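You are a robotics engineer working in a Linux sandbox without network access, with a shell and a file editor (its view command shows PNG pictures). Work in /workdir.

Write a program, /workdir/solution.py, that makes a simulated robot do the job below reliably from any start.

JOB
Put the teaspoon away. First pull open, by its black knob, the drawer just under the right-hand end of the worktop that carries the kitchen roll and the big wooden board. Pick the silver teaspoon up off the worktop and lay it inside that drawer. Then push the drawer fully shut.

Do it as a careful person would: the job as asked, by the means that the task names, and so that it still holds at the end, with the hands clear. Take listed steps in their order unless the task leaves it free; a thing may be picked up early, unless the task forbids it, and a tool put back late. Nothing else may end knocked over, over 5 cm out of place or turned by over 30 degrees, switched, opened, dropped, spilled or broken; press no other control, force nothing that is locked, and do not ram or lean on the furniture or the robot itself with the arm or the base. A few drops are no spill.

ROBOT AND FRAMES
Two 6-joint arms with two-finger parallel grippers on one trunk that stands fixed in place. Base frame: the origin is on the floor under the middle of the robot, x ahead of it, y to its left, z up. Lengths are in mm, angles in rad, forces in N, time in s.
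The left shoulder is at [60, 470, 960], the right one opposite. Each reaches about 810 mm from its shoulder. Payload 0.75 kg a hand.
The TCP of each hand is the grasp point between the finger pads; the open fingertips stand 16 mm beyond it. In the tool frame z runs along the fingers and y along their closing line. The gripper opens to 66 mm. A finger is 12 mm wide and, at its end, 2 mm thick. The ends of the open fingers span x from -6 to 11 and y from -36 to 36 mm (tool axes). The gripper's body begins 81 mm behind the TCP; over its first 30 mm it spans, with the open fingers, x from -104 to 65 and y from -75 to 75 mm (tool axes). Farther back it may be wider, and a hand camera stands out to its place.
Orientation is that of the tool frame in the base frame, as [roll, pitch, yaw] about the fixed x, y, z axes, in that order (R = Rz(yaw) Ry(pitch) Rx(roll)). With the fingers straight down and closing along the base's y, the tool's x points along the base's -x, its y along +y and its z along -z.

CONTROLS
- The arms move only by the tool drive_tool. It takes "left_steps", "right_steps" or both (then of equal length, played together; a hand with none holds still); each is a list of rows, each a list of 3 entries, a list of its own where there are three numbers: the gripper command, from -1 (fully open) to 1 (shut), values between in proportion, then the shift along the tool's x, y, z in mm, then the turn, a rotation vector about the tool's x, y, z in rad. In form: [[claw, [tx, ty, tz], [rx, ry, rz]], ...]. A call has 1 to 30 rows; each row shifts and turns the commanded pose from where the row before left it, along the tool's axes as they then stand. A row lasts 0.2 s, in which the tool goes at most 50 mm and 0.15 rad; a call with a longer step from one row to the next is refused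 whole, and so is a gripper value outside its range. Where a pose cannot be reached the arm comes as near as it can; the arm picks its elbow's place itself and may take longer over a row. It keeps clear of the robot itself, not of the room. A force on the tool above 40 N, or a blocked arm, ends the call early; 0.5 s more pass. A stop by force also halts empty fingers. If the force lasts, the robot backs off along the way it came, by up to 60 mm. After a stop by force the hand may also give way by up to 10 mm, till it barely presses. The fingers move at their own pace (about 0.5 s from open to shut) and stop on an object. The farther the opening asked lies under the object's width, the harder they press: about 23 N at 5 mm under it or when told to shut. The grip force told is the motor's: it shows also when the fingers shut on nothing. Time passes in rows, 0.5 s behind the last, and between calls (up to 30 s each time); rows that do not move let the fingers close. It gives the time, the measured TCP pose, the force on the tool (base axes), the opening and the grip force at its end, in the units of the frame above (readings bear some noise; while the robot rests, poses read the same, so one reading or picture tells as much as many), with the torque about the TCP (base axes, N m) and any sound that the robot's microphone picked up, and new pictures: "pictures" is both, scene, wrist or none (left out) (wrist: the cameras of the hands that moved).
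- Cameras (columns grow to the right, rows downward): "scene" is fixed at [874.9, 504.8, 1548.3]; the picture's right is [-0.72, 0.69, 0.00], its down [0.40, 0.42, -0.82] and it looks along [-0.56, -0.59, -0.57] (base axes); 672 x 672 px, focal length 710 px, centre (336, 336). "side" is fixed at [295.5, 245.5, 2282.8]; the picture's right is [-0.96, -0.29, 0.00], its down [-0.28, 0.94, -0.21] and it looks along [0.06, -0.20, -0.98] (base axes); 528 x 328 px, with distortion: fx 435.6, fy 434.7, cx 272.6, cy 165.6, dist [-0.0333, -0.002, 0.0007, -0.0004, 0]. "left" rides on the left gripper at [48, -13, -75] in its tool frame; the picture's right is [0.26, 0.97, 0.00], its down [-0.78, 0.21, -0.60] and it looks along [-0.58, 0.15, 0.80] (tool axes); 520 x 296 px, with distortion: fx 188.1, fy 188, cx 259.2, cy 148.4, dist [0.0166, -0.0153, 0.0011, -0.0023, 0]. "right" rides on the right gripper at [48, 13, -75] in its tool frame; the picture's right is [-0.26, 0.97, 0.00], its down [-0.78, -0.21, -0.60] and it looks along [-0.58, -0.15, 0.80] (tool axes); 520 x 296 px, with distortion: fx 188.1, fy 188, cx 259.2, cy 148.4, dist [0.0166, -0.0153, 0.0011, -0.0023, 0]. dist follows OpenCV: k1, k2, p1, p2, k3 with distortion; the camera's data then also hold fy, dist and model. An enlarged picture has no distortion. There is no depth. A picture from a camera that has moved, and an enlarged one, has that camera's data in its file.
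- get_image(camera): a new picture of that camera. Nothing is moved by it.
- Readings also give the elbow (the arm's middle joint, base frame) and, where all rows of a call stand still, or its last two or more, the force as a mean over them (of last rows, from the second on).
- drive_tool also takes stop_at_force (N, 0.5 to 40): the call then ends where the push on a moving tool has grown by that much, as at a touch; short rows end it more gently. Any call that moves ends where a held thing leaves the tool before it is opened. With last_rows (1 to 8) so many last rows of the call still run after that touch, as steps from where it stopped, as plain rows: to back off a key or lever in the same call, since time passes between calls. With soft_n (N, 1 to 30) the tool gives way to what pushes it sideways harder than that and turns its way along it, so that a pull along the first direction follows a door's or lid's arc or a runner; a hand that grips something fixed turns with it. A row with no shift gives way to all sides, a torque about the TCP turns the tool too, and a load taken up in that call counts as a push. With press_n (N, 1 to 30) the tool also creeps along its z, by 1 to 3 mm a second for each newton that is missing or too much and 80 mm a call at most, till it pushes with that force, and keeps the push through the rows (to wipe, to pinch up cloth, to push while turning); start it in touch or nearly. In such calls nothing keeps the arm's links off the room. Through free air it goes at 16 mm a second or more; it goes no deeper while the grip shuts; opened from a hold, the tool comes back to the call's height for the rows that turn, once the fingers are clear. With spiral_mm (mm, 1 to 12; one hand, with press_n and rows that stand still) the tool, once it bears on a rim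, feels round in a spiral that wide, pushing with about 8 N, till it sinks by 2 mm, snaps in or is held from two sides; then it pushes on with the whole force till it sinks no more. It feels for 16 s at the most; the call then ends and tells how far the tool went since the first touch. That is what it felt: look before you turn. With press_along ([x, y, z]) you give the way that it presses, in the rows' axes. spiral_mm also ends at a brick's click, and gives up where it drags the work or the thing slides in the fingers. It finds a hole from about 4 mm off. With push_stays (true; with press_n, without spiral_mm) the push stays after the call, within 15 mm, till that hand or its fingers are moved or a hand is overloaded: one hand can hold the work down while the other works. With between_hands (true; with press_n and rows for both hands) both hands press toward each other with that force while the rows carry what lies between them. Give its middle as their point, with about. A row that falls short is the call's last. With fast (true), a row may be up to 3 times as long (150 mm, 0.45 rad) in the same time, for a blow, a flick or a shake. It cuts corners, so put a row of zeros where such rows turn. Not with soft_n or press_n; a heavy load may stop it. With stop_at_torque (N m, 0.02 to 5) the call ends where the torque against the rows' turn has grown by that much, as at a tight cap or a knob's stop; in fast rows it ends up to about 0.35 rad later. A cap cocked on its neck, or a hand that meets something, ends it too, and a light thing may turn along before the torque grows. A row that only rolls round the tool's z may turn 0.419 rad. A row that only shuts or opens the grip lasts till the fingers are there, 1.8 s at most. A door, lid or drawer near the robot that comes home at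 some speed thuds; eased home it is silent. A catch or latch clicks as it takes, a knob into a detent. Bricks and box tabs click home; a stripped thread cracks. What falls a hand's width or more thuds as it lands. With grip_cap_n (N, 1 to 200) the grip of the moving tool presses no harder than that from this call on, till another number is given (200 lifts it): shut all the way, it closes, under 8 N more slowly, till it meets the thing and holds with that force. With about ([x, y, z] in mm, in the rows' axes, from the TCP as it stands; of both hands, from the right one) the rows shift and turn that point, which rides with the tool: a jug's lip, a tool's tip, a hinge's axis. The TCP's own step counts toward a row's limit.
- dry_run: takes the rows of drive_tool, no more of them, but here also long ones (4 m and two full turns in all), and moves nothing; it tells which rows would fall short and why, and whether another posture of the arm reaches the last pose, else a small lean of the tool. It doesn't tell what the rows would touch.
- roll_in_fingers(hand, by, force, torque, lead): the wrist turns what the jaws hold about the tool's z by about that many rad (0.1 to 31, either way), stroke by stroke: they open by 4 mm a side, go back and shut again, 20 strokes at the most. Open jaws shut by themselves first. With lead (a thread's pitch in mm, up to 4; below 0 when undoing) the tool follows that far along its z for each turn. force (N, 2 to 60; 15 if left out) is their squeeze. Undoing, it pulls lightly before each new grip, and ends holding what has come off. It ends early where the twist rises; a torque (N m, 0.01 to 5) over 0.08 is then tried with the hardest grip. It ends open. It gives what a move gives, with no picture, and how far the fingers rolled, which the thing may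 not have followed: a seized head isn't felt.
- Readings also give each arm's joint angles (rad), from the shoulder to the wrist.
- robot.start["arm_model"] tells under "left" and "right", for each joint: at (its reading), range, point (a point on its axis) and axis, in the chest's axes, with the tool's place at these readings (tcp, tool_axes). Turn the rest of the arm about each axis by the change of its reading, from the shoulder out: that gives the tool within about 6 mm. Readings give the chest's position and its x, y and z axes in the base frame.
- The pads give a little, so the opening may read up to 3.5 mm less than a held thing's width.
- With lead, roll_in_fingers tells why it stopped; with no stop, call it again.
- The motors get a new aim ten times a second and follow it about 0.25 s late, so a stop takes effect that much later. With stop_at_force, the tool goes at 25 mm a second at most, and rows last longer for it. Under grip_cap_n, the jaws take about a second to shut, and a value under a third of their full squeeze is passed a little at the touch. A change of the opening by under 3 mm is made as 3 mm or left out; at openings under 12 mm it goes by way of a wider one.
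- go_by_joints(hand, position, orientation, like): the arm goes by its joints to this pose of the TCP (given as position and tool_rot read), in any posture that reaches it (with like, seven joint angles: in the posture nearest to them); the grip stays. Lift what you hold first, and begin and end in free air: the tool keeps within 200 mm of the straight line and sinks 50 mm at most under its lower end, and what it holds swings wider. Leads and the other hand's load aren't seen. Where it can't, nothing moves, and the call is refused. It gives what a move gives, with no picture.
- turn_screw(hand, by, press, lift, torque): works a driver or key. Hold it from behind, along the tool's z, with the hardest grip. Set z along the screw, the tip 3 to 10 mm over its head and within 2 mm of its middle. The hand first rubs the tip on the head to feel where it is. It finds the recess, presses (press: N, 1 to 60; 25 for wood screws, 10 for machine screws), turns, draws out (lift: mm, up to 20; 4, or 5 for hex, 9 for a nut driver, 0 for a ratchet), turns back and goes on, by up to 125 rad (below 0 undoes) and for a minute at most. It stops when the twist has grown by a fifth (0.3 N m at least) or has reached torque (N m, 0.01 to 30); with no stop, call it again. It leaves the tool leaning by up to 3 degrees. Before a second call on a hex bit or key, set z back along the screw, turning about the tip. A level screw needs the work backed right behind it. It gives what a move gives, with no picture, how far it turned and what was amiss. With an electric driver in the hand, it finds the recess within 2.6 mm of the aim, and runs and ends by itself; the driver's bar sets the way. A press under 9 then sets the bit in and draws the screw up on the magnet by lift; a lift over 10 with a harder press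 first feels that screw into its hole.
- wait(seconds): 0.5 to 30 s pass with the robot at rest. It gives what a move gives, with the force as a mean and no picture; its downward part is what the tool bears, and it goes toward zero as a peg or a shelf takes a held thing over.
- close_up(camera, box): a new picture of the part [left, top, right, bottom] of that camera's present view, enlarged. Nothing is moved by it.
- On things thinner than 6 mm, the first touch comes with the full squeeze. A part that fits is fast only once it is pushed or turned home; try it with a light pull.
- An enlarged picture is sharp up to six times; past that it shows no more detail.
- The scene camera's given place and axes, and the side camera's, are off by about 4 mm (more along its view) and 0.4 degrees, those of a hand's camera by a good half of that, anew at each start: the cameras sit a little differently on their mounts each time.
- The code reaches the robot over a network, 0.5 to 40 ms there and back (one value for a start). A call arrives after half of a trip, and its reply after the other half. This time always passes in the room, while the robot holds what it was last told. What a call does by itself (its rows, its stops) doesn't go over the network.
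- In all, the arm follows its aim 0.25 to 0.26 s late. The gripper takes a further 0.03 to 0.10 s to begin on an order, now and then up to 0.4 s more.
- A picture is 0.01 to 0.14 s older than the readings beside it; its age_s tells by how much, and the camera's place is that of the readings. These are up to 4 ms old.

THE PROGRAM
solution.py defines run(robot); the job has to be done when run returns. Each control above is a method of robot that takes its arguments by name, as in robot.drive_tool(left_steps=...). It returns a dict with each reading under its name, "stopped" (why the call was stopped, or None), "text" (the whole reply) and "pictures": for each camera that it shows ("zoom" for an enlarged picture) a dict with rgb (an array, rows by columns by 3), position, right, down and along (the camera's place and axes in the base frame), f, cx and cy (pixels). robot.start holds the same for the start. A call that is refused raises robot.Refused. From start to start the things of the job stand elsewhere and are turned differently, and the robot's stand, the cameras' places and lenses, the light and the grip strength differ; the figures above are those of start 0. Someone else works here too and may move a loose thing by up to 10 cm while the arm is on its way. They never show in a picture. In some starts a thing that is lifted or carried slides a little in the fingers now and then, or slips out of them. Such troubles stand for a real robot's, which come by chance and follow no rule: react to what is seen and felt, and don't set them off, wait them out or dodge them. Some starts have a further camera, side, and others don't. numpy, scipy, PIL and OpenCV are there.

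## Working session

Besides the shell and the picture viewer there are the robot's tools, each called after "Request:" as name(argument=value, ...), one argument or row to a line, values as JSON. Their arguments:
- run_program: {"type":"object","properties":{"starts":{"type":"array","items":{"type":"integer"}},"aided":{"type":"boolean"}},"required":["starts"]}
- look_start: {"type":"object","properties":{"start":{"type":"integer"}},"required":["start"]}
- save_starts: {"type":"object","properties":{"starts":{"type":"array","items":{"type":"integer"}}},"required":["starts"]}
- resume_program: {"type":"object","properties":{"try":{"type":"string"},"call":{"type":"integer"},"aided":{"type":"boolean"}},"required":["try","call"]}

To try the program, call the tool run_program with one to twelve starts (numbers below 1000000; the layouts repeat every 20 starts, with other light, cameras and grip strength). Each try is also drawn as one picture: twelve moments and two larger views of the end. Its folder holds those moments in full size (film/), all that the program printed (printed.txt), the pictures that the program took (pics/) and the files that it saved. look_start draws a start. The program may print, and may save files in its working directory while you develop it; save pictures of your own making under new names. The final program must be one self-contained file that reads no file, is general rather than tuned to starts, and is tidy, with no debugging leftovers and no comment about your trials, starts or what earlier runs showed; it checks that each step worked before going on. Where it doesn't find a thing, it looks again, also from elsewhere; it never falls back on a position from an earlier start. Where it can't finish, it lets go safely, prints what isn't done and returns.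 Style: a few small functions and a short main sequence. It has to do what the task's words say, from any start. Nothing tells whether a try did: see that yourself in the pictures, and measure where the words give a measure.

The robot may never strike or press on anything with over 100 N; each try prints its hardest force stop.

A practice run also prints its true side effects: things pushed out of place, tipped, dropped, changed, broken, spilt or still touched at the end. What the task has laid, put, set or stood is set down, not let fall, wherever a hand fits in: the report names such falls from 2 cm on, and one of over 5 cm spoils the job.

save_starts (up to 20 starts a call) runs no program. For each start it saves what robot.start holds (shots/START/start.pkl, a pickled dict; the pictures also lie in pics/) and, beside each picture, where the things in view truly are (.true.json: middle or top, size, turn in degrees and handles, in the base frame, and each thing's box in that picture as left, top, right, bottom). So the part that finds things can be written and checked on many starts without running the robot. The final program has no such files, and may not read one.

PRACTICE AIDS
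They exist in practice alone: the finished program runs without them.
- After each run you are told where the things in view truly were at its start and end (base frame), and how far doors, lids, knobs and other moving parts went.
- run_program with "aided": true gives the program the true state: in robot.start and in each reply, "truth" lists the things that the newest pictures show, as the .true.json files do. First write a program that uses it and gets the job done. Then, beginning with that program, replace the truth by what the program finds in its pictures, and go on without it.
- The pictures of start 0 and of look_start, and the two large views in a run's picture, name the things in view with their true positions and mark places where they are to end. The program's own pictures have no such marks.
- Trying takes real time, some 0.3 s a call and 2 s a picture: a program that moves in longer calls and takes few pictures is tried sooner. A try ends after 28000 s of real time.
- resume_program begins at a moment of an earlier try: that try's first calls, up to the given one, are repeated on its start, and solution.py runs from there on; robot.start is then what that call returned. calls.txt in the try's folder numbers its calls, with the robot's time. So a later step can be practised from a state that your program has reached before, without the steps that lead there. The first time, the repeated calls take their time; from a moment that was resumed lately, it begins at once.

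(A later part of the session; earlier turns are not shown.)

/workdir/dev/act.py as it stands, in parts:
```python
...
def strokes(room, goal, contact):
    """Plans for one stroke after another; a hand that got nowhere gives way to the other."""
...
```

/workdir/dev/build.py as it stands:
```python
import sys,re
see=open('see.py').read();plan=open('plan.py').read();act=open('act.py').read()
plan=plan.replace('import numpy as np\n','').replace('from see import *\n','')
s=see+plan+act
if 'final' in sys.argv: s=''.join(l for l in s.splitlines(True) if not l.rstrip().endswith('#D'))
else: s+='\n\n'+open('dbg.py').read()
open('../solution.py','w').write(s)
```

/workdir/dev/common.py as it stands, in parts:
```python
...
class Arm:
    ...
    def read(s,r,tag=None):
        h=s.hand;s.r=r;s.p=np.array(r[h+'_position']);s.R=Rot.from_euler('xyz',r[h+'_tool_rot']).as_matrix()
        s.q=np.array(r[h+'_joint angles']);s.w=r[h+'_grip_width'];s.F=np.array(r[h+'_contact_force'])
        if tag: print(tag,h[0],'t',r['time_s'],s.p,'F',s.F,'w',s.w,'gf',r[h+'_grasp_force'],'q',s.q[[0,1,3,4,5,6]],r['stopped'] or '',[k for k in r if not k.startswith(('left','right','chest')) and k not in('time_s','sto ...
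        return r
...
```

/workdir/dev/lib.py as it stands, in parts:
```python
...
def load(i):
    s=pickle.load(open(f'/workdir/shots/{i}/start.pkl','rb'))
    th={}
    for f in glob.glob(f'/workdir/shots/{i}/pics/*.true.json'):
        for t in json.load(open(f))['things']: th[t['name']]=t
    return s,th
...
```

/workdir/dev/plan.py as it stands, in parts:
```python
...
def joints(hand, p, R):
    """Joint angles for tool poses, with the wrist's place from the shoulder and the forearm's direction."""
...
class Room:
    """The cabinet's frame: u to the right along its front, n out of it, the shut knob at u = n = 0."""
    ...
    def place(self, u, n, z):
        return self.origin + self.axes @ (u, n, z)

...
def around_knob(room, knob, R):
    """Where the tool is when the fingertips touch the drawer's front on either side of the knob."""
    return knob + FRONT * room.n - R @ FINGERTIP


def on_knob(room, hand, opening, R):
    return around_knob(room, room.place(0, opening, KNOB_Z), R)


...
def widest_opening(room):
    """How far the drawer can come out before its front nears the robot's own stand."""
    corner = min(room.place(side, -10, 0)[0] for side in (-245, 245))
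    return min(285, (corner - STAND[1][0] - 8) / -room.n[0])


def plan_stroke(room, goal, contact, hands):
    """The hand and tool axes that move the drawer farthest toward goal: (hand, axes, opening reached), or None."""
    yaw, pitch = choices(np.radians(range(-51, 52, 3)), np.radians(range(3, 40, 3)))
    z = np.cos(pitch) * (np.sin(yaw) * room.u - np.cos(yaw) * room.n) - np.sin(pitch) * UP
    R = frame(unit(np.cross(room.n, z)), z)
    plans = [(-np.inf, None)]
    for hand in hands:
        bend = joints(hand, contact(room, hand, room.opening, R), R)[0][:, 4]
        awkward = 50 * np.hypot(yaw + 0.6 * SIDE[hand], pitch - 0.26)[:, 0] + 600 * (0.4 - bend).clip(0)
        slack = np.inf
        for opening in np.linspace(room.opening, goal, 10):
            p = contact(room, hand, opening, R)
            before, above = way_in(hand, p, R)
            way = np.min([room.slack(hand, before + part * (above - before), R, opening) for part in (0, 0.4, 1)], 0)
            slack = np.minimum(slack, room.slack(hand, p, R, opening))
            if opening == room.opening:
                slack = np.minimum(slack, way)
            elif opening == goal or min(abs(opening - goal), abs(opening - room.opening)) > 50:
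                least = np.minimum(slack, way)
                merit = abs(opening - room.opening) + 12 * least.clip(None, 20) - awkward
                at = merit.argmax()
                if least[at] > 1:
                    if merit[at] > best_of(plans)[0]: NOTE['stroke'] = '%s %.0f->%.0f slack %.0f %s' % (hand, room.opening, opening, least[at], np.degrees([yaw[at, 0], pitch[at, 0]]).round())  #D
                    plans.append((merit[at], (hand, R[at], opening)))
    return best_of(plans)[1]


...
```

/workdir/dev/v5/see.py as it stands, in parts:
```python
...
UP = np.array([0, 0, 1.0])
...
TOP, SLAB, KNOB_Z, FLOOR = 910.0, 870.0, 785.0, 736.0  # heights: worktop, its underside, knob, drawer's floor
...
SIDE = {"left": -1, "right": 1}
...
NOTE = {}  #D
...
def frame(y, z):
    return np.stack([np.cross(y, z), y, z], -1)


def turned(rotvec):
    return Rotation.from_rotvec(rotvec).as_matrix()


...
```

```bash
cd /workdir/dev && mkdir -p v6 && cp see.py plan.py act.py dbg.py v6/ && grep -n "on_panel\|on_knob\|contact\|strokes(" plan.py act.py dbg.py && sed -n 140,172p plan.py && grep -n "def strokes" -A14 act.py && grep -n "def open_drawer" -A50 act.py
```

```text
plan.py:153:def on_knob(room, hand, opening, R):
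plan.py:157:def on_panel(room, hand, opening, R):
plan.py:173:def plan_stroke(room, goal, contact, hands):
plan.py:180:        bend = joints(hand, contact(room, hand, room.opening, R), R)[0][:, 4]
plan.py:184:            p = contact(room, hand, opening, R)
act.py:159:def strokes(room, goal, contact):
act.py:163:        plan = plan_stroke(room, goal, contact, hands) or plan_stroke(room, goal, contact, SIDE)
act.py:278:    for hand, R, reach in strokes(room, goal, on_knob):
act.py:280:        come_before(arm, on_knob(room, hand, room.opening, R), R, 54)
act.py:302:    for hand, R, reach in strokes(room, 0, on_panel):
act.py:304:        come_before(arm, on_panel(room, hand, room.opening, R), R, 0)
act.py:305:        arm.move(on_panel(room, hand, room.opening + 25, R), R, step=12)
act.py:306:        arm.move(on_panel(room, hand, max(reach, 30), R), R, step=12)
dbg.py:13:    F = np.array(r[h + '_contact_force'])

def lookout(hand, aim):
    """A pose above the worktop from which the hand camera overlooks the place aim."""
    ahead = outward(hand, aim)
    reach = min(450, (aim - shoulder(hand)) @ ahead - 200)
    return shoulder(hand) + reach * ahead + 250 * UP, frame(np.cross(UP, ahead), unit(0.48 * ahead - UP))


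def around_knob(room, knob, R):
    """Where the tool is when the fingertips touch the drawer's front on either side of the knob."""
    return knob + FRONT * room.n - R @ FINGERTIP


def on_knob(room, hand, opening, R):
    return around_knob(room, room.place(0, opening, KNOB_Z), R)


def on_panel(room, hand, opening, R):
    return around_knob(room, room.place(130 * SIDE[hand], opening, KNOB_Z), R)


def way_in(hand, p, R):
    """A place in front of a pose at the drawer, and one high above that."""
    before = p + R @ (10, 0, -85)
    return before, before + 360 * UP - 40 * outward(hand, before)


def widest_opening(room):
    """How far the drawer can come out before its front nears the robot's own stand."""
    corner = min(room.place(side, -10, 0)[0] for side in (-245, 245))
    return min(285, (corner - STAND[1][0] - 8) / -room.n[0])


159:def strokes(room, goal, contact):
160-    """Plans for one stroke after another; a hand that got nowhere gives way to the other."""
161-    hands = list(SIDE)
162-    for _ in range(9):
163-        plan = plan_stroke(room, goal, contact, hands) or plan_stroke(room, goal, contact, SIDE)
164-        if not plan:
165-            return
166-        say('stroke', NOTE['stroke'])  #D
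167-        opening = room.opening
168-        yield plan
169-        hands = [hand for hand in SIDE if hand != plan[0] or abs(room.opening - opening) > FREE]
170-
171-
172-def come_before(arm, p, R, width):
173-    before, above = way_in(arm.hand, p, R)
276:def open_drawer(robot, arms, room):
277-    goal = widest_opening(room)
278-    for hand, R, reach in strokes(room, goal, on_knob):
279-        arm = arms[hand]
280-        come_before(arm, on_knob(room, hand, room.opening, R), R, 54)
281-        pull(arm, room, R, reach)
282-        arm.grip(54)
283-        back_away(arm)
284-        measure_opening(robot, room)
285-        if room.opening > min(goal - 15, 255):
286-            return
287-    if room.opening < 215:
288-        raise Stuck("the drawer did not open far enough")
289-
290-
291-def push_home(arm, room, R):
292-    """Ease the drawer in until its catch clicks, then press it home."""
293-    for force in (15, 15, 22, 28):
294-        if not arm.clicked:
295-            arm.move(arm.p - 40 * room.n, R, step=1, stop_at_force=force)
296-            say('home', force, arm.clicked)  #D
297-    arm.press(-room.n, 10, 8)
298-    say('home pressed')  #D
299-
300-
301-def shut_drawer(robot, arms, room):
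302-    for hand, R, reach in strokes(room, 0, on_panel):
303-        arm = arms[hand]
304-        come_before(arm, on_panel(room, hand, room.opening, R), R, 0)
305-        arm.move(on_panel(room, hand, room.opening + 25, R), R, step=12)
306-        arm.move(on_panel(room, hand, max(reach, 30), R), R, step=12)
307-        if reach == 0:
308-            push_home(arm, room, R)
309-        room.opening = reach
310-        back_away(arm)
311-        if measure_opening(robot, room) and room.opening < 1.5:
312-            return
313-    raise Stuck("I cannot see the drawer fully shut")
314-
315-
316-# ---------------------------------------------------------------- the spoon
317-
318-def see_spoon(robot, arms, room, camera):
319-    """The spoon's middle and yaw on the worktop as this camera sees it, or None."""
320-    if camera in arms:
321-        arms[camera].swing(*lookout(camera, room.place(60, -130, TOP)))
322-    pic = robot.get_image(camera=camera)["pictures"][camera]
323-    keep(camera, pic)  #D
324-    best = NO_MATCH
325-    for u, n in ((-20, -90), (180, -90), (-20, -280), (180, -280)):
326-        zoomed = best[0] < 0.65 and view(robot, camera, pic, room.place(u, n, TOP), 190)
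```

```bash
cd /workdir/dev && python3 - <<'E'
import re
p=open('plan.py').read()
p=p.replace('''def on_knob(room, hand, opening, R):
    return around_knob(room, room.place(0, opening, KNOB_Z), R)


def on_panel(room, hand, opening, R):
    return around_knob(room, room.place(130 * SIDE[hand], opening, KNOB_Z), R)
''','''def on_front(room, spot, opening, R):
    """Where the tool is when the fingertips touch the drawer's front so far to the right of the knob."""
    return around_knob(room, room.place(spot, opening, KNOB_Z), R)
''')
p=p.replace('''def plan_stroke(room, goal, contact, hands):
    """The hand and tool axes that move the drawer farthest toward goal: (hand, axes, opening reached), or None."""''','''def plan_stroke(room, goal, spots, hands):
    """How to move the drawer farthest toward goal: (hand, spot on its front, tool axes, opening reached), or None."""''')
p=p.replace('''    for hand in hands:
        bend = joints(hand, contact(room, hand, room.opening, R), R)[0][:, 4]''','''    for hand, spot in itertools.product(hands, spots):
        bend = joints(hand, on_front(room, spot, room.opening, R), R)[0][:, 4]''')
p=p.replace("p = contact(room, hand, opening, R)","p = on_front(room, spot, opening, R)")
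p=p.replace("'%s %.0f->%.0f slack %.0f %s' % (hand, room.opening","'%s %d %.0f->%.0f slack %.0f %s' % (hand, spot, room.opening")
p=p.replace("plans.append((merit[at], (hand, R[at], opening)))","plans.append((merit[at], (hand, spot, R[at], opening)))")
open('plan.py','w').write(p)
E
cat > t46.py <<'E'
from lib import *
import lib,os,sys
from plan import *
import see,plan
from multiprocessing import Pool
def job(a):
    i,spots=a
    s,th=load(i);k,n,u=lib.frame(th)
    r=Room(k,n);g=widest_opening(r);out=[]
    for d in (-20,0,15,30):
        r.opening=g+d
        p=plan_stroke(r,0,spots,SIDE)
        out.append(see.NOTE['stroke'].replace('slack ','s').replace('ight','').replace('eft','').replace('. ',' ').replace('.]',']').replace('  ',' ') if p else 'NONE')
    return i,k[:2].round(),round(g),*out
with Pool(os.cpu_count()) as P:
    for o in P.map(job,[(i,sp) for i in (0,2,3,5,7,9,12,14,18) for sp in ((-130,130),(-190,-110,110,190))]): print(*o,sep=' | ')
E
nproc; time python3 t46.py
```

```text
2
0 | [ 593. -119.] | 285 | l -130 265->59 s24 [ 3 24] | l -130 285->63 s22 [ 6 21] | l -130 300->67 s22 [ 9 21] | l -130 315->70 s22 [12 21]
0 | [ 593. -119.] | 285 | l -110 265->59 s21 [ 6 21] | l -110 285->63 s24 [ 9 21] | l -110 300->67 s23 [ 9 18] | l -110 315->70 s22 [12 18]
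2 | [ 628. -366.] | 285 | r -130 265->0 s27 [-33 15] | r -130 285->0 s27 [-33 15] | r -130 300->0 s27 [-33 15] | r -130 315->0 s27 [-33 15]
2 | [ 628. -366.] | 285 | r -110 265->0 s27 [-33 15] | r -110 285->0 s27 [-33 15] | r -110 300->0 s23 [-33 15] | r -110 315->0 s20 [-33 18]
3 | [557. -13.] | 285 | l -130 265->0 s20 [18 18] | l -130 285->0 s20 [18 18] | l -130 300->0 s20 [18 18] | l -130 315->0 s20 [18 18]
3 | [557. -13.] | 285 | l -110 265->0 s21 [21 18] | l -110 285->0 s21 [21 18] | l -110 300->0 s21 [21 18] | l -110 315->0 s21 [21 18]
5 | [557. -83.] | 285 | l -130 265->59 s22 [24 15] | l -130 285->63 s26 [24 15] | l -130 300->67 s29 [24 15] | l -130 315->70 s31 [24 15]
5 | [557. -83.] | 285 | l -110 265->59 s23 [24 15] | l -110 285->63 s27 [24 15] | l -110 300->67 s29 [24 15] | l -110 315->70 s20 [27 12]
7 | [ 628. -225.] | 285 | r 130 265->0 s8 [-9 33] | l -130 285->158 s21 [ 6 18] | l -130 300->167 s25 [12 18] | l -130 315->175 s24 [15 15]
7 | [ 628. -225.] | 285 | r 110 265->59 s21 [-12 36] | r 110 285->0 s7 [-12 33] | l -110 300->167 s22 [12 15] | l -110 315->175 s23 [18 15]
9 | [628. -83.] | 285 | l -130 265->88 s24 [15 24] | l -130 285->63 s20 [ 0 27] | l -130 300->67 s21 [ 3 27] | l -130 315->70 s21 [ 6 27]
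9 | [628. -83.] | 285 | l -110 265->88 s21 [18 21] | l -110 285->63 s22 [ 3 24] | l -110 300->67 s22 [ 6 24] | l -110 315->70 s21 [ 9 24]
12 | [ 522. -119.] | 251 | l -130 231->51 s29 [24 12] | l -130 251->56 s33 [24 12] | l -130 266->59 s21 [24 15] | l -130 281->63 s24 [27 9]
12 | [ 522. -119.] | 251 | l -110 231->51 s30 [24 12] | l -110 251->56 s22 [27 9] | l -110 266->59 s25 [27 9] | l -110 281->63 s29 [27 9]
14 | [ 557. -154.] | 285 | l -130 265->59 s23 [ 6 18] | l -130 285->63 s21 [12 18] | l -130 300->67 s26 [12 18] | l -130 315->70 s23 [12 15]
14 | [ 557. -154.] | 285 | l -190 265->59 s22 [ 3 24] | l -110 285->63 s21 [ 9 15] | l -110 300->67 s22 [12 15] | l -110 315->70 s22 [15 15]
18 | [ 557. -225.] | 285 | l -130 265->118 s26 [12 15] | l -130 285->127 s22 [18 12] | l -130 300->133 s25 [21 12] | l -130 315->140 s33 [21 12]
18 | [ 557. -225.] | 285 | r -110 265->0 s14 [-42 21] | l -110 285->127 s24 [18 12] | l -110 300->133 s27 [21 12] | l -110 315->140 s20 [24 9]
real	3m7.899s
user	5m12.569s
sys	0m21.159s
```

```bash
cd /workdir/dev && python3 - <<'E'
p=open('act.py').read()
p=p.replace("def strokes(room, goal, contact):","def strokes(room, goal, spots):")
p=p.replace("plan = plan_stroke(room, goal, contact, hands) or plan_stroke(room, goal, contact, SIDE)","plan = plan_stroke(room, goal, spots, hands) or plan_stroke(room, goal, spots, SIDE)")
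p=p.replace("for hand, R, reach in strokes(room, goal, on_knob):","for hand, spot, R, reach in strokes(room, goal, [0]):")
p=p.replace("on_knob(room, hand, room.opening, R)","on_front(room, spot, room.opening, R)")
p=p.replace("for hand, R, reach in strokes(room, 0, on_panel):","for hand, spot, R, reach in strokes(room, 0, [-130, 130]):")
p=p.replace("on_panel(room, hand, ","on_front(room, spot, ")
open('act.py','w').write(p)
E
grep -n "on_panel\|on_knob" *.py | grep -v "^t[0-9]\|^x[0-9]\|_v1\|^e[0-9]"
cat > t44.py <<'E'
from lib import *
import lib,os,sys
from plan import *
import see,plan
from multiprocessing import Pool
def job(a):
    i,rep=a
    rng=np.random.default_rng(i*100+rep)
    s,th=load(i);k,n,u=lib.frame(th)
    r=Room(k+np.r_[rng.normal(0,7,2),0],turned(rng.normal(0,0.012)*UP)@n);out=[]
    for goal,spots in ((widest_opening(r),[0]),(0,[-130,130])):
        for _ in range(6):
            p=plan_stroke(r,goal,spots,SIDE)
            out.append(see.NOTE['stroke'].replace('slack ','s').replace('ight','').replace('eft','').replace('. ',' ').replace('.]',']').replace('  ',' ') if p else 'NONE')
            if not p: break
            r.opening=p[3]+(rng.uniform(-12,12) if goal else rng.uniform(0,10))
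            if p[3]==goal: break
    return i,*out
with Pool(2) as P:
    for o in P.map(job,[(i,rep) for i in (0,2,3,5,7,9,12,14,18) for rep in range(4)]): print(*o,sep=' | ')
E
time OMP_NUM_THREADS=1 python3 t44.py
```

```text
0 | r 0 0->190 s20 [-39 18] | l 0 178->285 s25 [33 12] | l -130 293->65 s21 [ 9 21] | r 130 74->0 s20 [-33 18]
0 | r 0 0->158 s20 [-39 18] | l 0 169->285 s23 [33 12] | l -130 280->62 s24 [ 6 21] | r 130 67->0 s20 [-33 18]
0 | r 0 0->190 s20 [-39 18] | l 0 180->285 s25 [33 12] | l -130 287->64 s21 [ 6 24] | r 130 71->0 s20 [-33 18]
0 | r 0 0->222 s20 [-39 18] | l 0 224->285 s33 [33 12] | l -130 275->92 s23 [12 21] | r 130 96->0 s20 [-33 18]
2 | r 0 0->285 s21 [-24 21] | r -130 277->0 s27 [-33 15]
2 | r 0 0->285 s20 [-33 18] | r -130 287->0 s24 [-33 15]
2 | r 0 0->285 s21 [-30 18] | r -130 289->0 s27 [-33 15]
2 | r 0 0->285 s21 [-24 21] | r -130 279->0 s27 [-33 15]
3 | l 0 0->285 s15 [27 9] | l -130 279->0 s25 [18 21]
3 | l 0 0->285 s19 [24 12] | l -130 295->0 s22 [15 24]
3 | l 0 0->285 s18 [24 12] | l -130 286->0 s23 [15 21]
3 | l 0 0->285 s15 [27 9] | l -130 280->0 s22 [18 18]
5 | r 0 0->127 s20 [-39 18] | l 0 125->285 s22 [33 12] | l -130 284->63 s33 [21 15] | r 130 71->0 s21 [-24 21]
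5 | l 0 0->222 s16 [ 0 15] | l 0 223->285 s31 [33 15] | l -130 294->0 s21 [ 3 24]
5 | r 0 0->127 s20 [-39 18] | l 0 126->285 s25 [33 12] | l -130 285->63 s25 [24 15] | r 130 64->0 s21 [-24 21]
5 | r 0 0->158 s20 [-39 18] | l 0 159->285 s33 [33 12] | l -130 295->65 s32 [21 15] | r 130 67->0 s21 [-24 21]
7 | r 0 0->285 s21 [-24 21] | l -130 284->158 s19 [ 6 18] | r 130 167->0 s24 [-21 21]
7 | r 0 0->285 s21 [-24 21] | l -130 297->165 s20 [ 9 18] | r 130 174->0 s23 [-21 21]
7 | r 0 0->285 s22 [-21 21] | l -130 294->163 s23 [ 9 15] | r 130 169->0 s24 [-15 21]
7 | r 0 0->285 s21 [-24 21] | l 130 283->189 s21 [27 24] | r 130 194->0 s22 [-12 21]
9 | r 0 0->127 s14 [-42 21] | l 0 119->285 s21 [27 12] | l -130 291->65 s19 [ 0 27] | r 130 70->0 s20 [-33 18]
9 | r 0 0->127 s14 [-42 21] | l 0 135->285 s30 [30 9] | l -130 287->64 s22 [ 0 24] | r 130 66->0 s20 [-33 18]
9 | r 0 0->95 s14 [-42 21] | l 0 97->285 s26 [24 12] | l -130 276->92 s26 [15 21] | r 130 98->0 s20 [-33 18]
9 | r 0 0->127 s9 [-45 21] | l 0 136->285 s20 [30 12] | l -130 295->66 s21 [ 0 24] | r 130 68->0 s20 [-33 18]
12 | r 0 0->144 s18 [-27 21] | l 0 136->259 s23 [33 12] | l -130 254->57 s23 [24 12] | r 130 60->0 s19 [-3 18]
12 | r 0 0->146 s18 [-27 21] | l 0 144->263 s25 [33 12] | l -130 264->59 s26 [24 12] | r 130 64->0 s18 [-3 18]
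12 | r 0 0->143 s21 [-24 21] | l 0 136->258 s21 [33 12] | l -130 266->59 s30 [24 12] | r 130 63->0 s18 [ 0 33]
12 | r 0 0->133 s21 [-24 21] | l 0 145->240 s26 [33 12] | l -130 241->54 s33 [24 12] | r 130 57->0 s13 [-3 36]
14 | r 0 0->158 s21 [-30 18] | l 0 170->285 s26 [33 12] | l -130 278->62 s23 [15 15] | r 130 69->0 s21 [-21 21]
14 | r 0 0->190 s18 [-27 21] | l 0 198->285 s31 [33 12] | l -130 287->64 s24 [12 18] | r 130 68->0 s20 [-24 21]
14 | r 0 0->158 s22 [-24 18] | l 0 152->285 s21 [30 12] | l -130 276->61 s22 [ 9 18] | r 130 70->0 s21 [-15 21]
14 | r 0 0->190 s18 [-27 21] | l 0 188->285 s27 [33 12] | l -130 289->64 s24 [ 9 18] | r 130 71->0 s23 [-21 21]
18 | r 0 0->190 s21 [-24 21] | l 0 190->285 s27 [33 9] | r -130 279->0 s9 [-45 21]
18 | r 0 0->222 s18 [-12 21] | l 0 212->285 s34 [33 9] | l -130 277->123 s21 [12 15] | r -130 124->0 s22 [-39 15]
18 | r 0 0->222 s22 [-12 21] | l 0 223->285 s34 [33 9] | r -130 276->0 s9 [-45 21]
18 | r 0 0->222 s20 [-24 21] | l 0 216->285 s23 [30 12] | l -130 277->123 s22 [ 6 15] | r -130 129->0 s16 [-42 15]
real	2m27.655s
user	4m27.825s
sys	0m17.724s
```

```bash
cd /workdir/dev && python3 build.py && cat s.sh && grep -n "FIXED\|FLIP\|CAMS\|BEFORE" *.py | grep -v "^t[0-9]\|^x[0-9]\|_v1\|^e[0-9]" | head -20
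```

```text
python3 /workdir/dev/sm.py $1 | sed -E 's/(sk 0\.[01][0-9] \[[^|]*\| ){2,}/sk-- | /g; s/ slack /s/g; s/grasp right along/gr/; s/ \| h / h/; s/ in / i/; s/ turned / t/; s/ spoon / /g; s/\] F\[[^]]*\]/]/g; s/ \| /|/g' | cut -c1-${2:-1000} | grep .
act.py:135:        if FIXED: plans = {FIXED: plans[FIXED]}  #D
act.py:434:    cameras = CAMS or cameras  #D
act.py:435:    if BEFORE: before = BEFORE; fallen = spoon_in_drawer(robot, room, before)  #D
act.py:441:        if FLIP and not failed: failed.append((found[0], plan_grasp(room, *found, [])[1]))  #D
dbg.py:18:CAMS = None
dbg.py:19:FIXED = None
dbg.py:20:FLIP = False
dbg.py:21:BEFORE = None
```

Request:
run_program(
  starts=[322,302,318,218,38,307],
  aided=true,
)

```text
start 322: the program ran to its end; ended at 141 s after 73 calls; force stops 0; side effects: none; picture: runs/081_start322/film.png
truly, at the start (base frame, mm): cutlery drawer middle [781.0, -519.0, 763.0], slid to 0.0 (shut 0.0, open 410.0); teaspoon middle [671.0, -483.0, 917.0], turned 118.0 degrees
truly, at the end (base frame, mm): cutlery drawer middle [781.0, -519.0, 763.0], slid to 0.0 (shut 0.0, open 410.0); teaspoon middle [671.0, -526.0, 743.0], turned 72.0 degrees; toddler beaker middle [588.0, -684.0, 953.0], turned -135.0 degrees
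truly, parts that move: cutlery drawer slides from 0 (shut) to 410 (open) mm: 0 at the start, 0 to 292.4 on the way, 0 at the end; cereal cupboard door turns from 0 (shut) to 100 (open) degrees: 0 at the start, 0 to 0 on the way, 0 at the end; utensil drawer slides from 0 (shut) to 410 (open) mm: 0 at the start, 0 to 0 on the way, 0 at the end

start 302: the program ran to its end; ended at 133 s after 71 calls; force stops 0; side effects: none; picture: runs/081_start302/film.png
truly, at the start (base frame, mm): cutlery drawer middle [781.0, -519.0, 763.0], slid to 0.0 (shut 0.0, open 410.0); teaspoon middle [671.0, -483.0, 917.0], turned 118.0 degrees; toddler beaker middle [588.0, -684.0, 953.0], turned -135.0 degrees
truly, at the end (base frame, mm): cutlery drawer middle [781.0, -519.0, 763.0], slid to 0.0 (shut 0.0, open 410.0); teaspoon middle [674.0, -543.0, 743.0], turned 74.0 degrees; toddler beaker middle [588.0, -684.0, 953.0], turned -135.0 degrees
truly, parts that move: cutlery drawer slides from 0 (shut) to 410 (open) mm: 0 at the start, 0 to 292.6 on the way, 0 at the end; cereal cupboard door turns from 0 (shut) to 100 (open) degrees: 0 at the start, 0 to 0 on the way, 0 at the end; utensil drawer slides from 0 (shut) to 410 (open) mm: 0 at the start, 0 to 0 on the way, 0 at the end

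start 318: the program ran to its end; ended at 194 s after 102 calls; force stops 0; side effects: none; picture: runs/081_start318/film.png
truly, at the start (base frame, mm): cutlery drawer middle [710.0, -378.0, 763.0], slid to 0.0 (shut 0.0, open 410.0); teaspoon middle [598.0, -494.0, 917.0], turned 37.0 degrees
truly, at the end (base frame, mm): cutlery drawer middle [710.0, -378.0, 763.0], slid to -0.0 (shut 0.0, open 410.0); teaspoon middle [597.0, -388.0, 743.0], turned 69.0 degrees
truly, parts that move: cutlery drawer slides from 0 (shut) to 410 (open) mm: 0 at the start, 0 to 276.1 on the way, -0 at the end; cereal cupboard door turns from 0 (shut) to 100 (open) degrees: 0 at the start, 0 to 0 on the way, 0 at the end; utensil drawer slides from 0 (shut) to 410 (open) mm: 0 at the start, 0 to 0 on the way, 0 at the end

start 218: the program ran to its end; ended at 194 s after 101 calls; force stops 0; side effects: none; picture: runs/081_start218/film.png
truly, at the start (base frame, mm): cutlery drawer middle [710.0, -378.0, 763.0], slid to 0.0 (shut 0.0, open 410.0); teaspoon middle [598.0, -494.0, 917.0], turned 37.0 degrees; toddler beaker middle [637.0, -609.0, 953.0], turned -135.0 degrees
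truly, at the end (base frame, mm): cutlery drawer middle [710.0, -378.0, 763.0], slid to 0.1 (shut 0.0, open 410.0); teaspoon middle [608.0, -381.0, 743.0], turned 50.0 degrees
truly, parts that move: cutlery drawer slides from 0 (shut) to 410 (open) mm: 0 at the start, 0 to 275.8 on the way, 0.1 at the end; cereal cupboard door turns from 0 (shut) to 100 (open) degrees: 0 at the start, 0 to 0 on the way, 0 at the end; utensil drawer slides from 0 (shut) to 410 (open) mm: 0 at the start, 0 to 0 on the way, 0 at the end

start 38: the program ran to its end; ended at 211 s after 105 calls; force stops 0; side effects: none; picture: runs/081_start38/film.png
truly, at the start (base frame, mm): cutlery drawer middle [710.0, -377.0, 763.0], slid to 0.0 (shut 0.0, open 410.0); teaspoon middle [598.0, -493.0, 917.0], turned 37.0 degrees
truly, at the end (base frame, mm): cutlery drawer middle [710.0, -377.0, 763.0], slid to 0.0 (shut 0.0, open 410.0); teaspoon middle [604.0, -372.0, 743.0], turned 69.0 degrees
truly, parts that move: cutlery drawer slides from 0 (shut) to 410 (open) mm: 0 at the start, 0 to 278.6 on the way, 0 at the end; cereal cupboard door turns from 0 (shut) to 100 (open) degrees: 0 at the start, 0 to 0 on the way, 0 at the end; utensil drawer slides from 0 (shut) to 410 (open) mm: 0 at the start, 0 to 0 on the way, 0 at the end

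start 307: the program ran to its end; ended at 142 s after 80 calls; force stops 1, the hardest at 40 N; side effects: none; picture: runs/081_start307/film.png
truly, at the start (base frame, mm): cutlery drawer middle [781.0, -378.0, 763.0], slid to 0.0 (shut 0.0, open 410.0); teaspoon middle [679.0, -245.0, 917.0], turned 170.0 degrees; toddler beaker middle [556.0, -457.0, 953.0], turned -135.0 degrees
truly, at the end (base frame, mm): cutlery drawer middle [781.0, -378.0, 763.0], slid to 0.0 (shut 0.0, open 410.0); teaspoon middle [690.0, -388.0, 743.0], turned -134.0 degrees; toddler beaker middle [556.0, -457.0, 953.0], turned -135.0 degrees
truly, parts that move: cutlery drawer slides from 0 (shut) to 410 (open) mm: 0 at the start, 0 to 279.1 on the way, 0 at the end; cereal cupboard door turns from 0 (shut) to 100 (open) degrees: 0 at the start, 0 to 0 on the way, 0 at the end
```

```bash
cd /workdir && for s in 322 302 318 218 38 307; do echo == $s; grep -aE "stroke|home|opening" runs/081_start$s/printed.txt | cut -c1-170; done
```

```text
== 322
== 302
== 318
== 218
== 38
== 307
```

View /workdir/runs/081_start322/film.png

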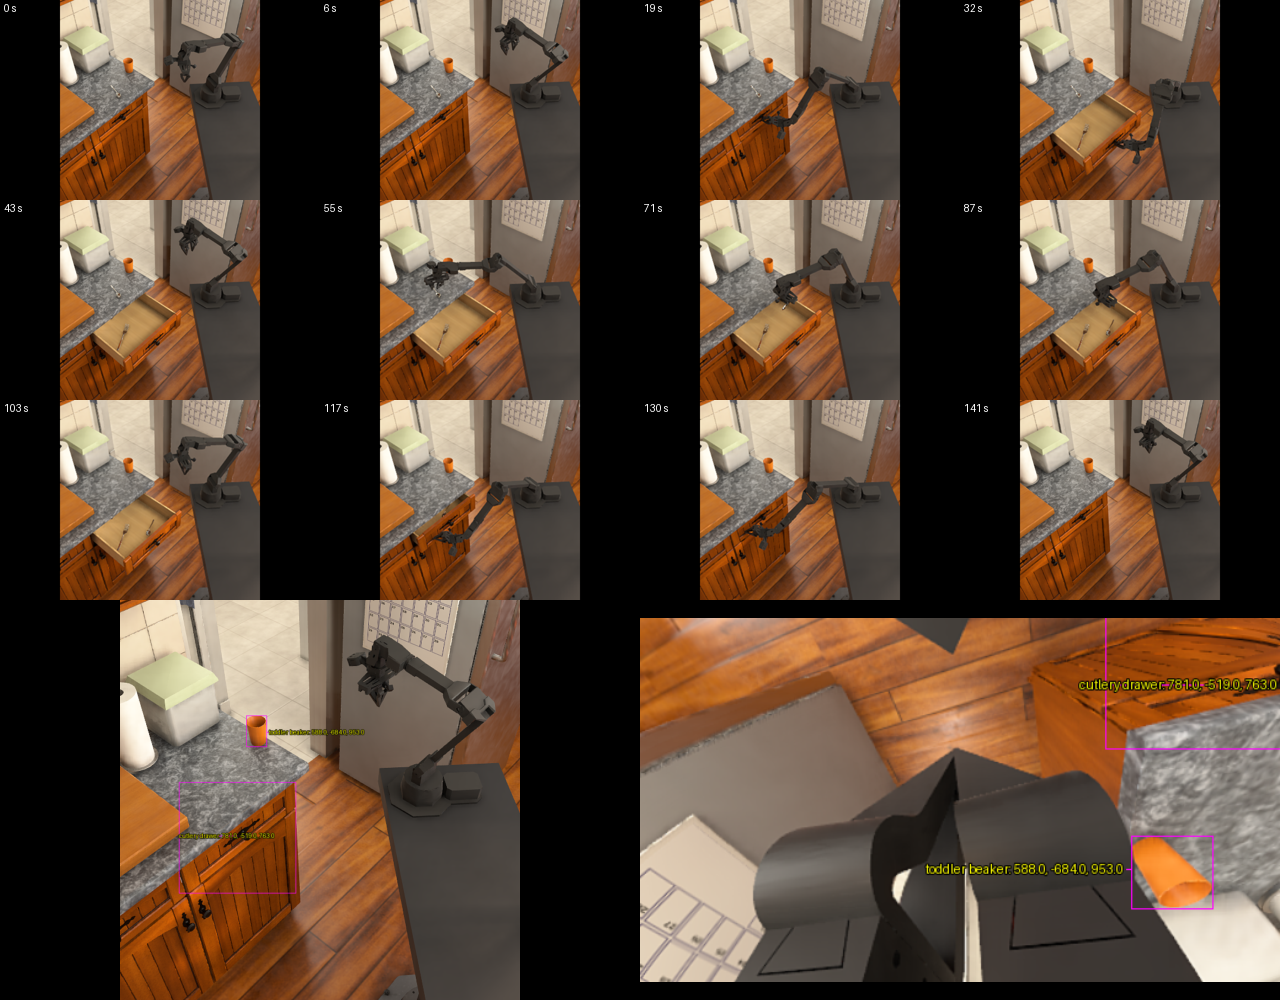

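```bash
cd /workdir/dev && cat dbg.py | head -60; ./s.sh 081 1400
```

```text
import pickle
LOG = []
TRACE = []
np.set_printoptions(precision=2, suppress=True, linewidth=200)
def keep(cam, pic):
    LOG.append(dict(cam=cam, pic=pic, at=len(TRACE)))
def say(*a):
    line = ' '.join(str(x) for x in a)
    TRACE.append('## ' + line)
def trace(arm):
    r = arm.reply; h = arm.hand; room = NOTE.get('room')
    tr = ' '.join('%s' % (t['now'] if 'drawer' in t['name'] else (room.local(np.array(t['centre'])).round() if room else '', t['yaw'], t['tilt'])) if 'drawer' in t['name'] else 'spoon %s %s %s' % (room.local(np.array(t['centre'])).round() if room else '', t['yaw'], t['tilt']) for t in r.get('truth') or [] if t['name'] in ('cutlery drawer', 'teaspoon'))
    F = np.array(r[h + '_contact_force'])
    TRACE.append('%5.1f %s %s F%s w%.1f g%.0f q%s %s %s | %s' % (r['time_s'], h[0], (room.local(arm.p) if room else arm.p).round(), (F @ room.axes if room else F).round(), arm.width, r[h + '_grasp_force'], np.array(r[h + '_joint angles'])[[0, 1, 3, 4, 5, 6]], r.get('heard', ''), ('STOP ' + r['stopped'][:110]) if r.get('stopped') else '', tr))
def finish():
    open('trace.txt', 'w').write('\n'.join(TRACE) + '\n')
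    pickle.dump(LOG, open('log.pkl', 'wb'))
CAMS = None
FIXED = None
FLIP = False
BEFORE = None
081_start38 camera scene [110 -0.8 110 -0.8]|sk 0.39 [5 0.8/0.0|right 0 0->190s21 [-24 21]|hk 45 40 43 45 46|w27.6 [4.6 -2 9.2]|lean -0.20 3.0/2.4|tug 0 47.7/45.8|pull 185.3/183.5|sk 0.45 [1 181.7/183.6|left 0 182->285s32 [33 9]|hk 44 33 44|w26.4 [-0.6 3.3 6.3]|pull 278.3/277.4|sk 0.39 [1.7 275.2/278.1|scene 0.67 [158 -213] 36.0|gr 0s29,43 [9 -45 -10 -9 3] view -0.83|hs 0.78 [-1 -25 0] -2.0 |hs 0.74 [2 0.5 0 ] 0.0 |down [3 1.7 7.1] w31.9 [ 168 -230 917.] 37.0 0|lay u 80 turn 180s43 h0+12 i0 t2s28 rot 0.4|touch [0 -0.8 0.6] w1.7 [ 79 129 748.] 56.0 90|drawer 0.77 [74 147] 68.0|drawer 0.46 [72 135] 64.0|left -130 275->122s24 [21 12]|sk 0.45 [0.8 142.9/144.2|right -130 143->0s16 [-42 15]|home 15 False/36.7|home 15 False/36.6|home 22 False/30.8|home 28 True/0.0|home pressed/-0.0|sk 0.39 [-0 0/0.0 
081_start218 camera scene [110 -0.8 110 -0.8]|sk 0.43 [0.3 1.9/0.0|right 0 0->222s20 [-15 21]|hk 49 44 45|w26.1 [5.5 -2.1 10.1]|lean -0.20 11.5/11.4|tug 0 44.2/40.6|pull 217.5/214.5|sk 0.44 [0.5 214.3/214.5|left 0 214->285s34 [33 9]|hk 48 35 39|w26.4 [1.8 1.6 6.8]|pull 278.2/275.2|sk 0.42 [0.1 276.4/275.8|scene 0.71 [160 -219] 36.0|gr 0s29,43 [9 -30 -10 -8 5] view -0.82|hs 0.79 [-11.5 -7 0 ] -2.0 |hs 0.76 [-2.5 -1 0 ] 0.0 |down [3.9 2.4 6.7] w31.9 [ 171 -215 917.] 37.0 0|lay u 80 turn 180s43 h0+12 i0 t2s46 rot 0.4|touch [1.1 -0.2 1.9] w4.9 [ 80 128 744.] 51.0 27|drawer 0.92 [72 132] 52.0|drawer 0.65 [78 131] 52.0|left -130 276->123s21 [15 15]|sk 0.46 [0.3 132.6/133.0|right -130 133->0s20 [-39 18]|home 15 False/44.9|home 15 False/44.8|home 22 False/44.7|home 28 False/22.9|home pressed/0.4|sk 0.43 [0 -0/0.1 
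081_start302 camera scene [110 -0.8 110 -0.8]|sk 0.48 [0.7 -0.3/0.0|right 0 0->285s20 [-24 21]|hk 52 41 43 48 50|w27.6 [1.4 2.3 9.5]|lean -0.20 2.1/1.3|tug 0 35.1/34.2|pull 293.9/292.2|sk 0.55 [0.7 292.7/292.0|scene 0.70 [50 -112] 116.0|gr 0s31,41 [24 -45 0 8 -23] view -0.60|hs 0.66 [8 8 0] 2.0 |hs 0.63 [0.5 -1 0 ] 0.0 |down [1.7 -2.5 7.3] w32.4 [ 43 -112 917.] 118.0 0|lay u 80 turn 175s42 h0+12 i0 t2s21 rot 1.2|touch [1 -0.1 2.6] w1.8 [ 82 133 748.] 58.0 90|drawer 0.83 [90 139] 72.0|drawer 0.87 [82 139] 72.0|right -130 293->0s27 [-33 15]|home 15 True/0.0|home pressed/-0.0|sk 0.49 [0 0/0.0 
081_start307 camera scene [110 -0.8 110 -0.8]|sk 0.49 [6.2 -0.6/0.0|right 0 0->285s20 [-30 18]|hk 47 38 44 44 46|w26.9 [2.2 0 10.5]|lean -0.20 6.2/5.8|tug 0 44.1/41.5|pull 281.6/279.1|!F 40 N|sk 0.49 [2.6 277.8/279.1|scene 0.65 [75 -68] 156.0|gr 0s32,43 [18 -30 0 3 -18] view -0.67|hs 0.72 [-14.5 -11.5 0 ] 0.0 |hs 0.74 [5 -1 0] -2.0 |down [4.4 -2.8 6.3] w32.8 [ 93 -67 917.] 157.0 5|lay u 80 turn 0s44 h0+12 i0 t2s32 rot 1.2|touch [-0.3 1.3 2.8] w5.5 [ 89 126 743.] -134.0 5|drawer 0.86 [71 123] 228.0|drawer 0.74 [87 122] 224.0|right 130 278->0s11 [-15 33]|home 15 True/-0.0|home pressed/-0.0|sk 0.50 [0 0/0.0 
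081_start318 camera scene [110 -0.8 110 -0.8]|sk 0.46 [-0.6 1.5/0.0|right 0 0->190s21 [-24 21]|hk 51 39 44 44 45|w27.9 [2.3 1.3 3.9]|lean -0.20 3.3/2.3|tug 0 48.3/46.6|pull 185.6/183.0|sk 0.42 [-0.8 183.3/183.0|left 0 183->285s27 [33 9]|hk 42 28 35 39 40|w26.7 [-3.6 5.4 10.7]|pull 278.7/276.0|sk 0.46 [-1.5 277.5/276.1|scene 0.65 [161 -218] 36.0|gr 0s26,44 [6 -30 -10 -5 3] view -0.84|hs 0.76 [0.5 -2.5 0 ] 0.0 |hs 0.73 [2 0.5 0 ] -2.0 |down [3.9 1.3 6.3] w32.4 [ 160 -221 917.] 37.0 0|lay u 80 turn 180s44 h0+12 i0 t2s43 rot 0.3|touch [1 -1.1 0.7] w0.0 [ 85 130 751.] 55.0 88|drawer 0.86 [84 139] 68.0|drawer 0.75 [86 137] 68.0|left -130 277->123s20 [18 12]|sk 0.47 [-1 133.5/133.4|right -130 134->0s21 [-39 15]|home 15 True/0.0|home pressed/-0.0|sk 0.46 [0 0/-0.0 
081_start322 camera scene [110 -0.8 110 -0.8]|sk 0.42 [4.8 1.6/0.0|right 0 0->285s21 [-24 21]|hk 45 43 46 46 46|w27.2 [3.8 -0 7.6]|lean -0.20 2.3/1.5|tug 0 34.8/32.6|pull 293.5/291.1|sk 0.46 [1.1 289.3/291.2|scene 0.76 [49 -107] 120.0|gr 0s34,35 [18 -30 0 9 -15] view -0.70|hs 0.73 [17 -19 0] -2.0 |hs 0.74 [-2.5 2 0 ] 0.0 |down [1.4 -4.2 7.5] w32.1 [ 52 -130 917.] 118.0 0|lay u 80 turn 175s35 h0+12 i40 t2s28 rot 1.2|touch [0.9 0.6 2 ] w0.2 [ 85 134 753.] 56.0 87|drawer 0.83 [83 154] 68.0|drawer 0.76 [92 135] 72.0|right -130 289->0s27 [-33 15]|home 15 False/31.5|home 15 True/0.0|home pressed/-0.0|sk 0.42 [0 0/0.0 
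```

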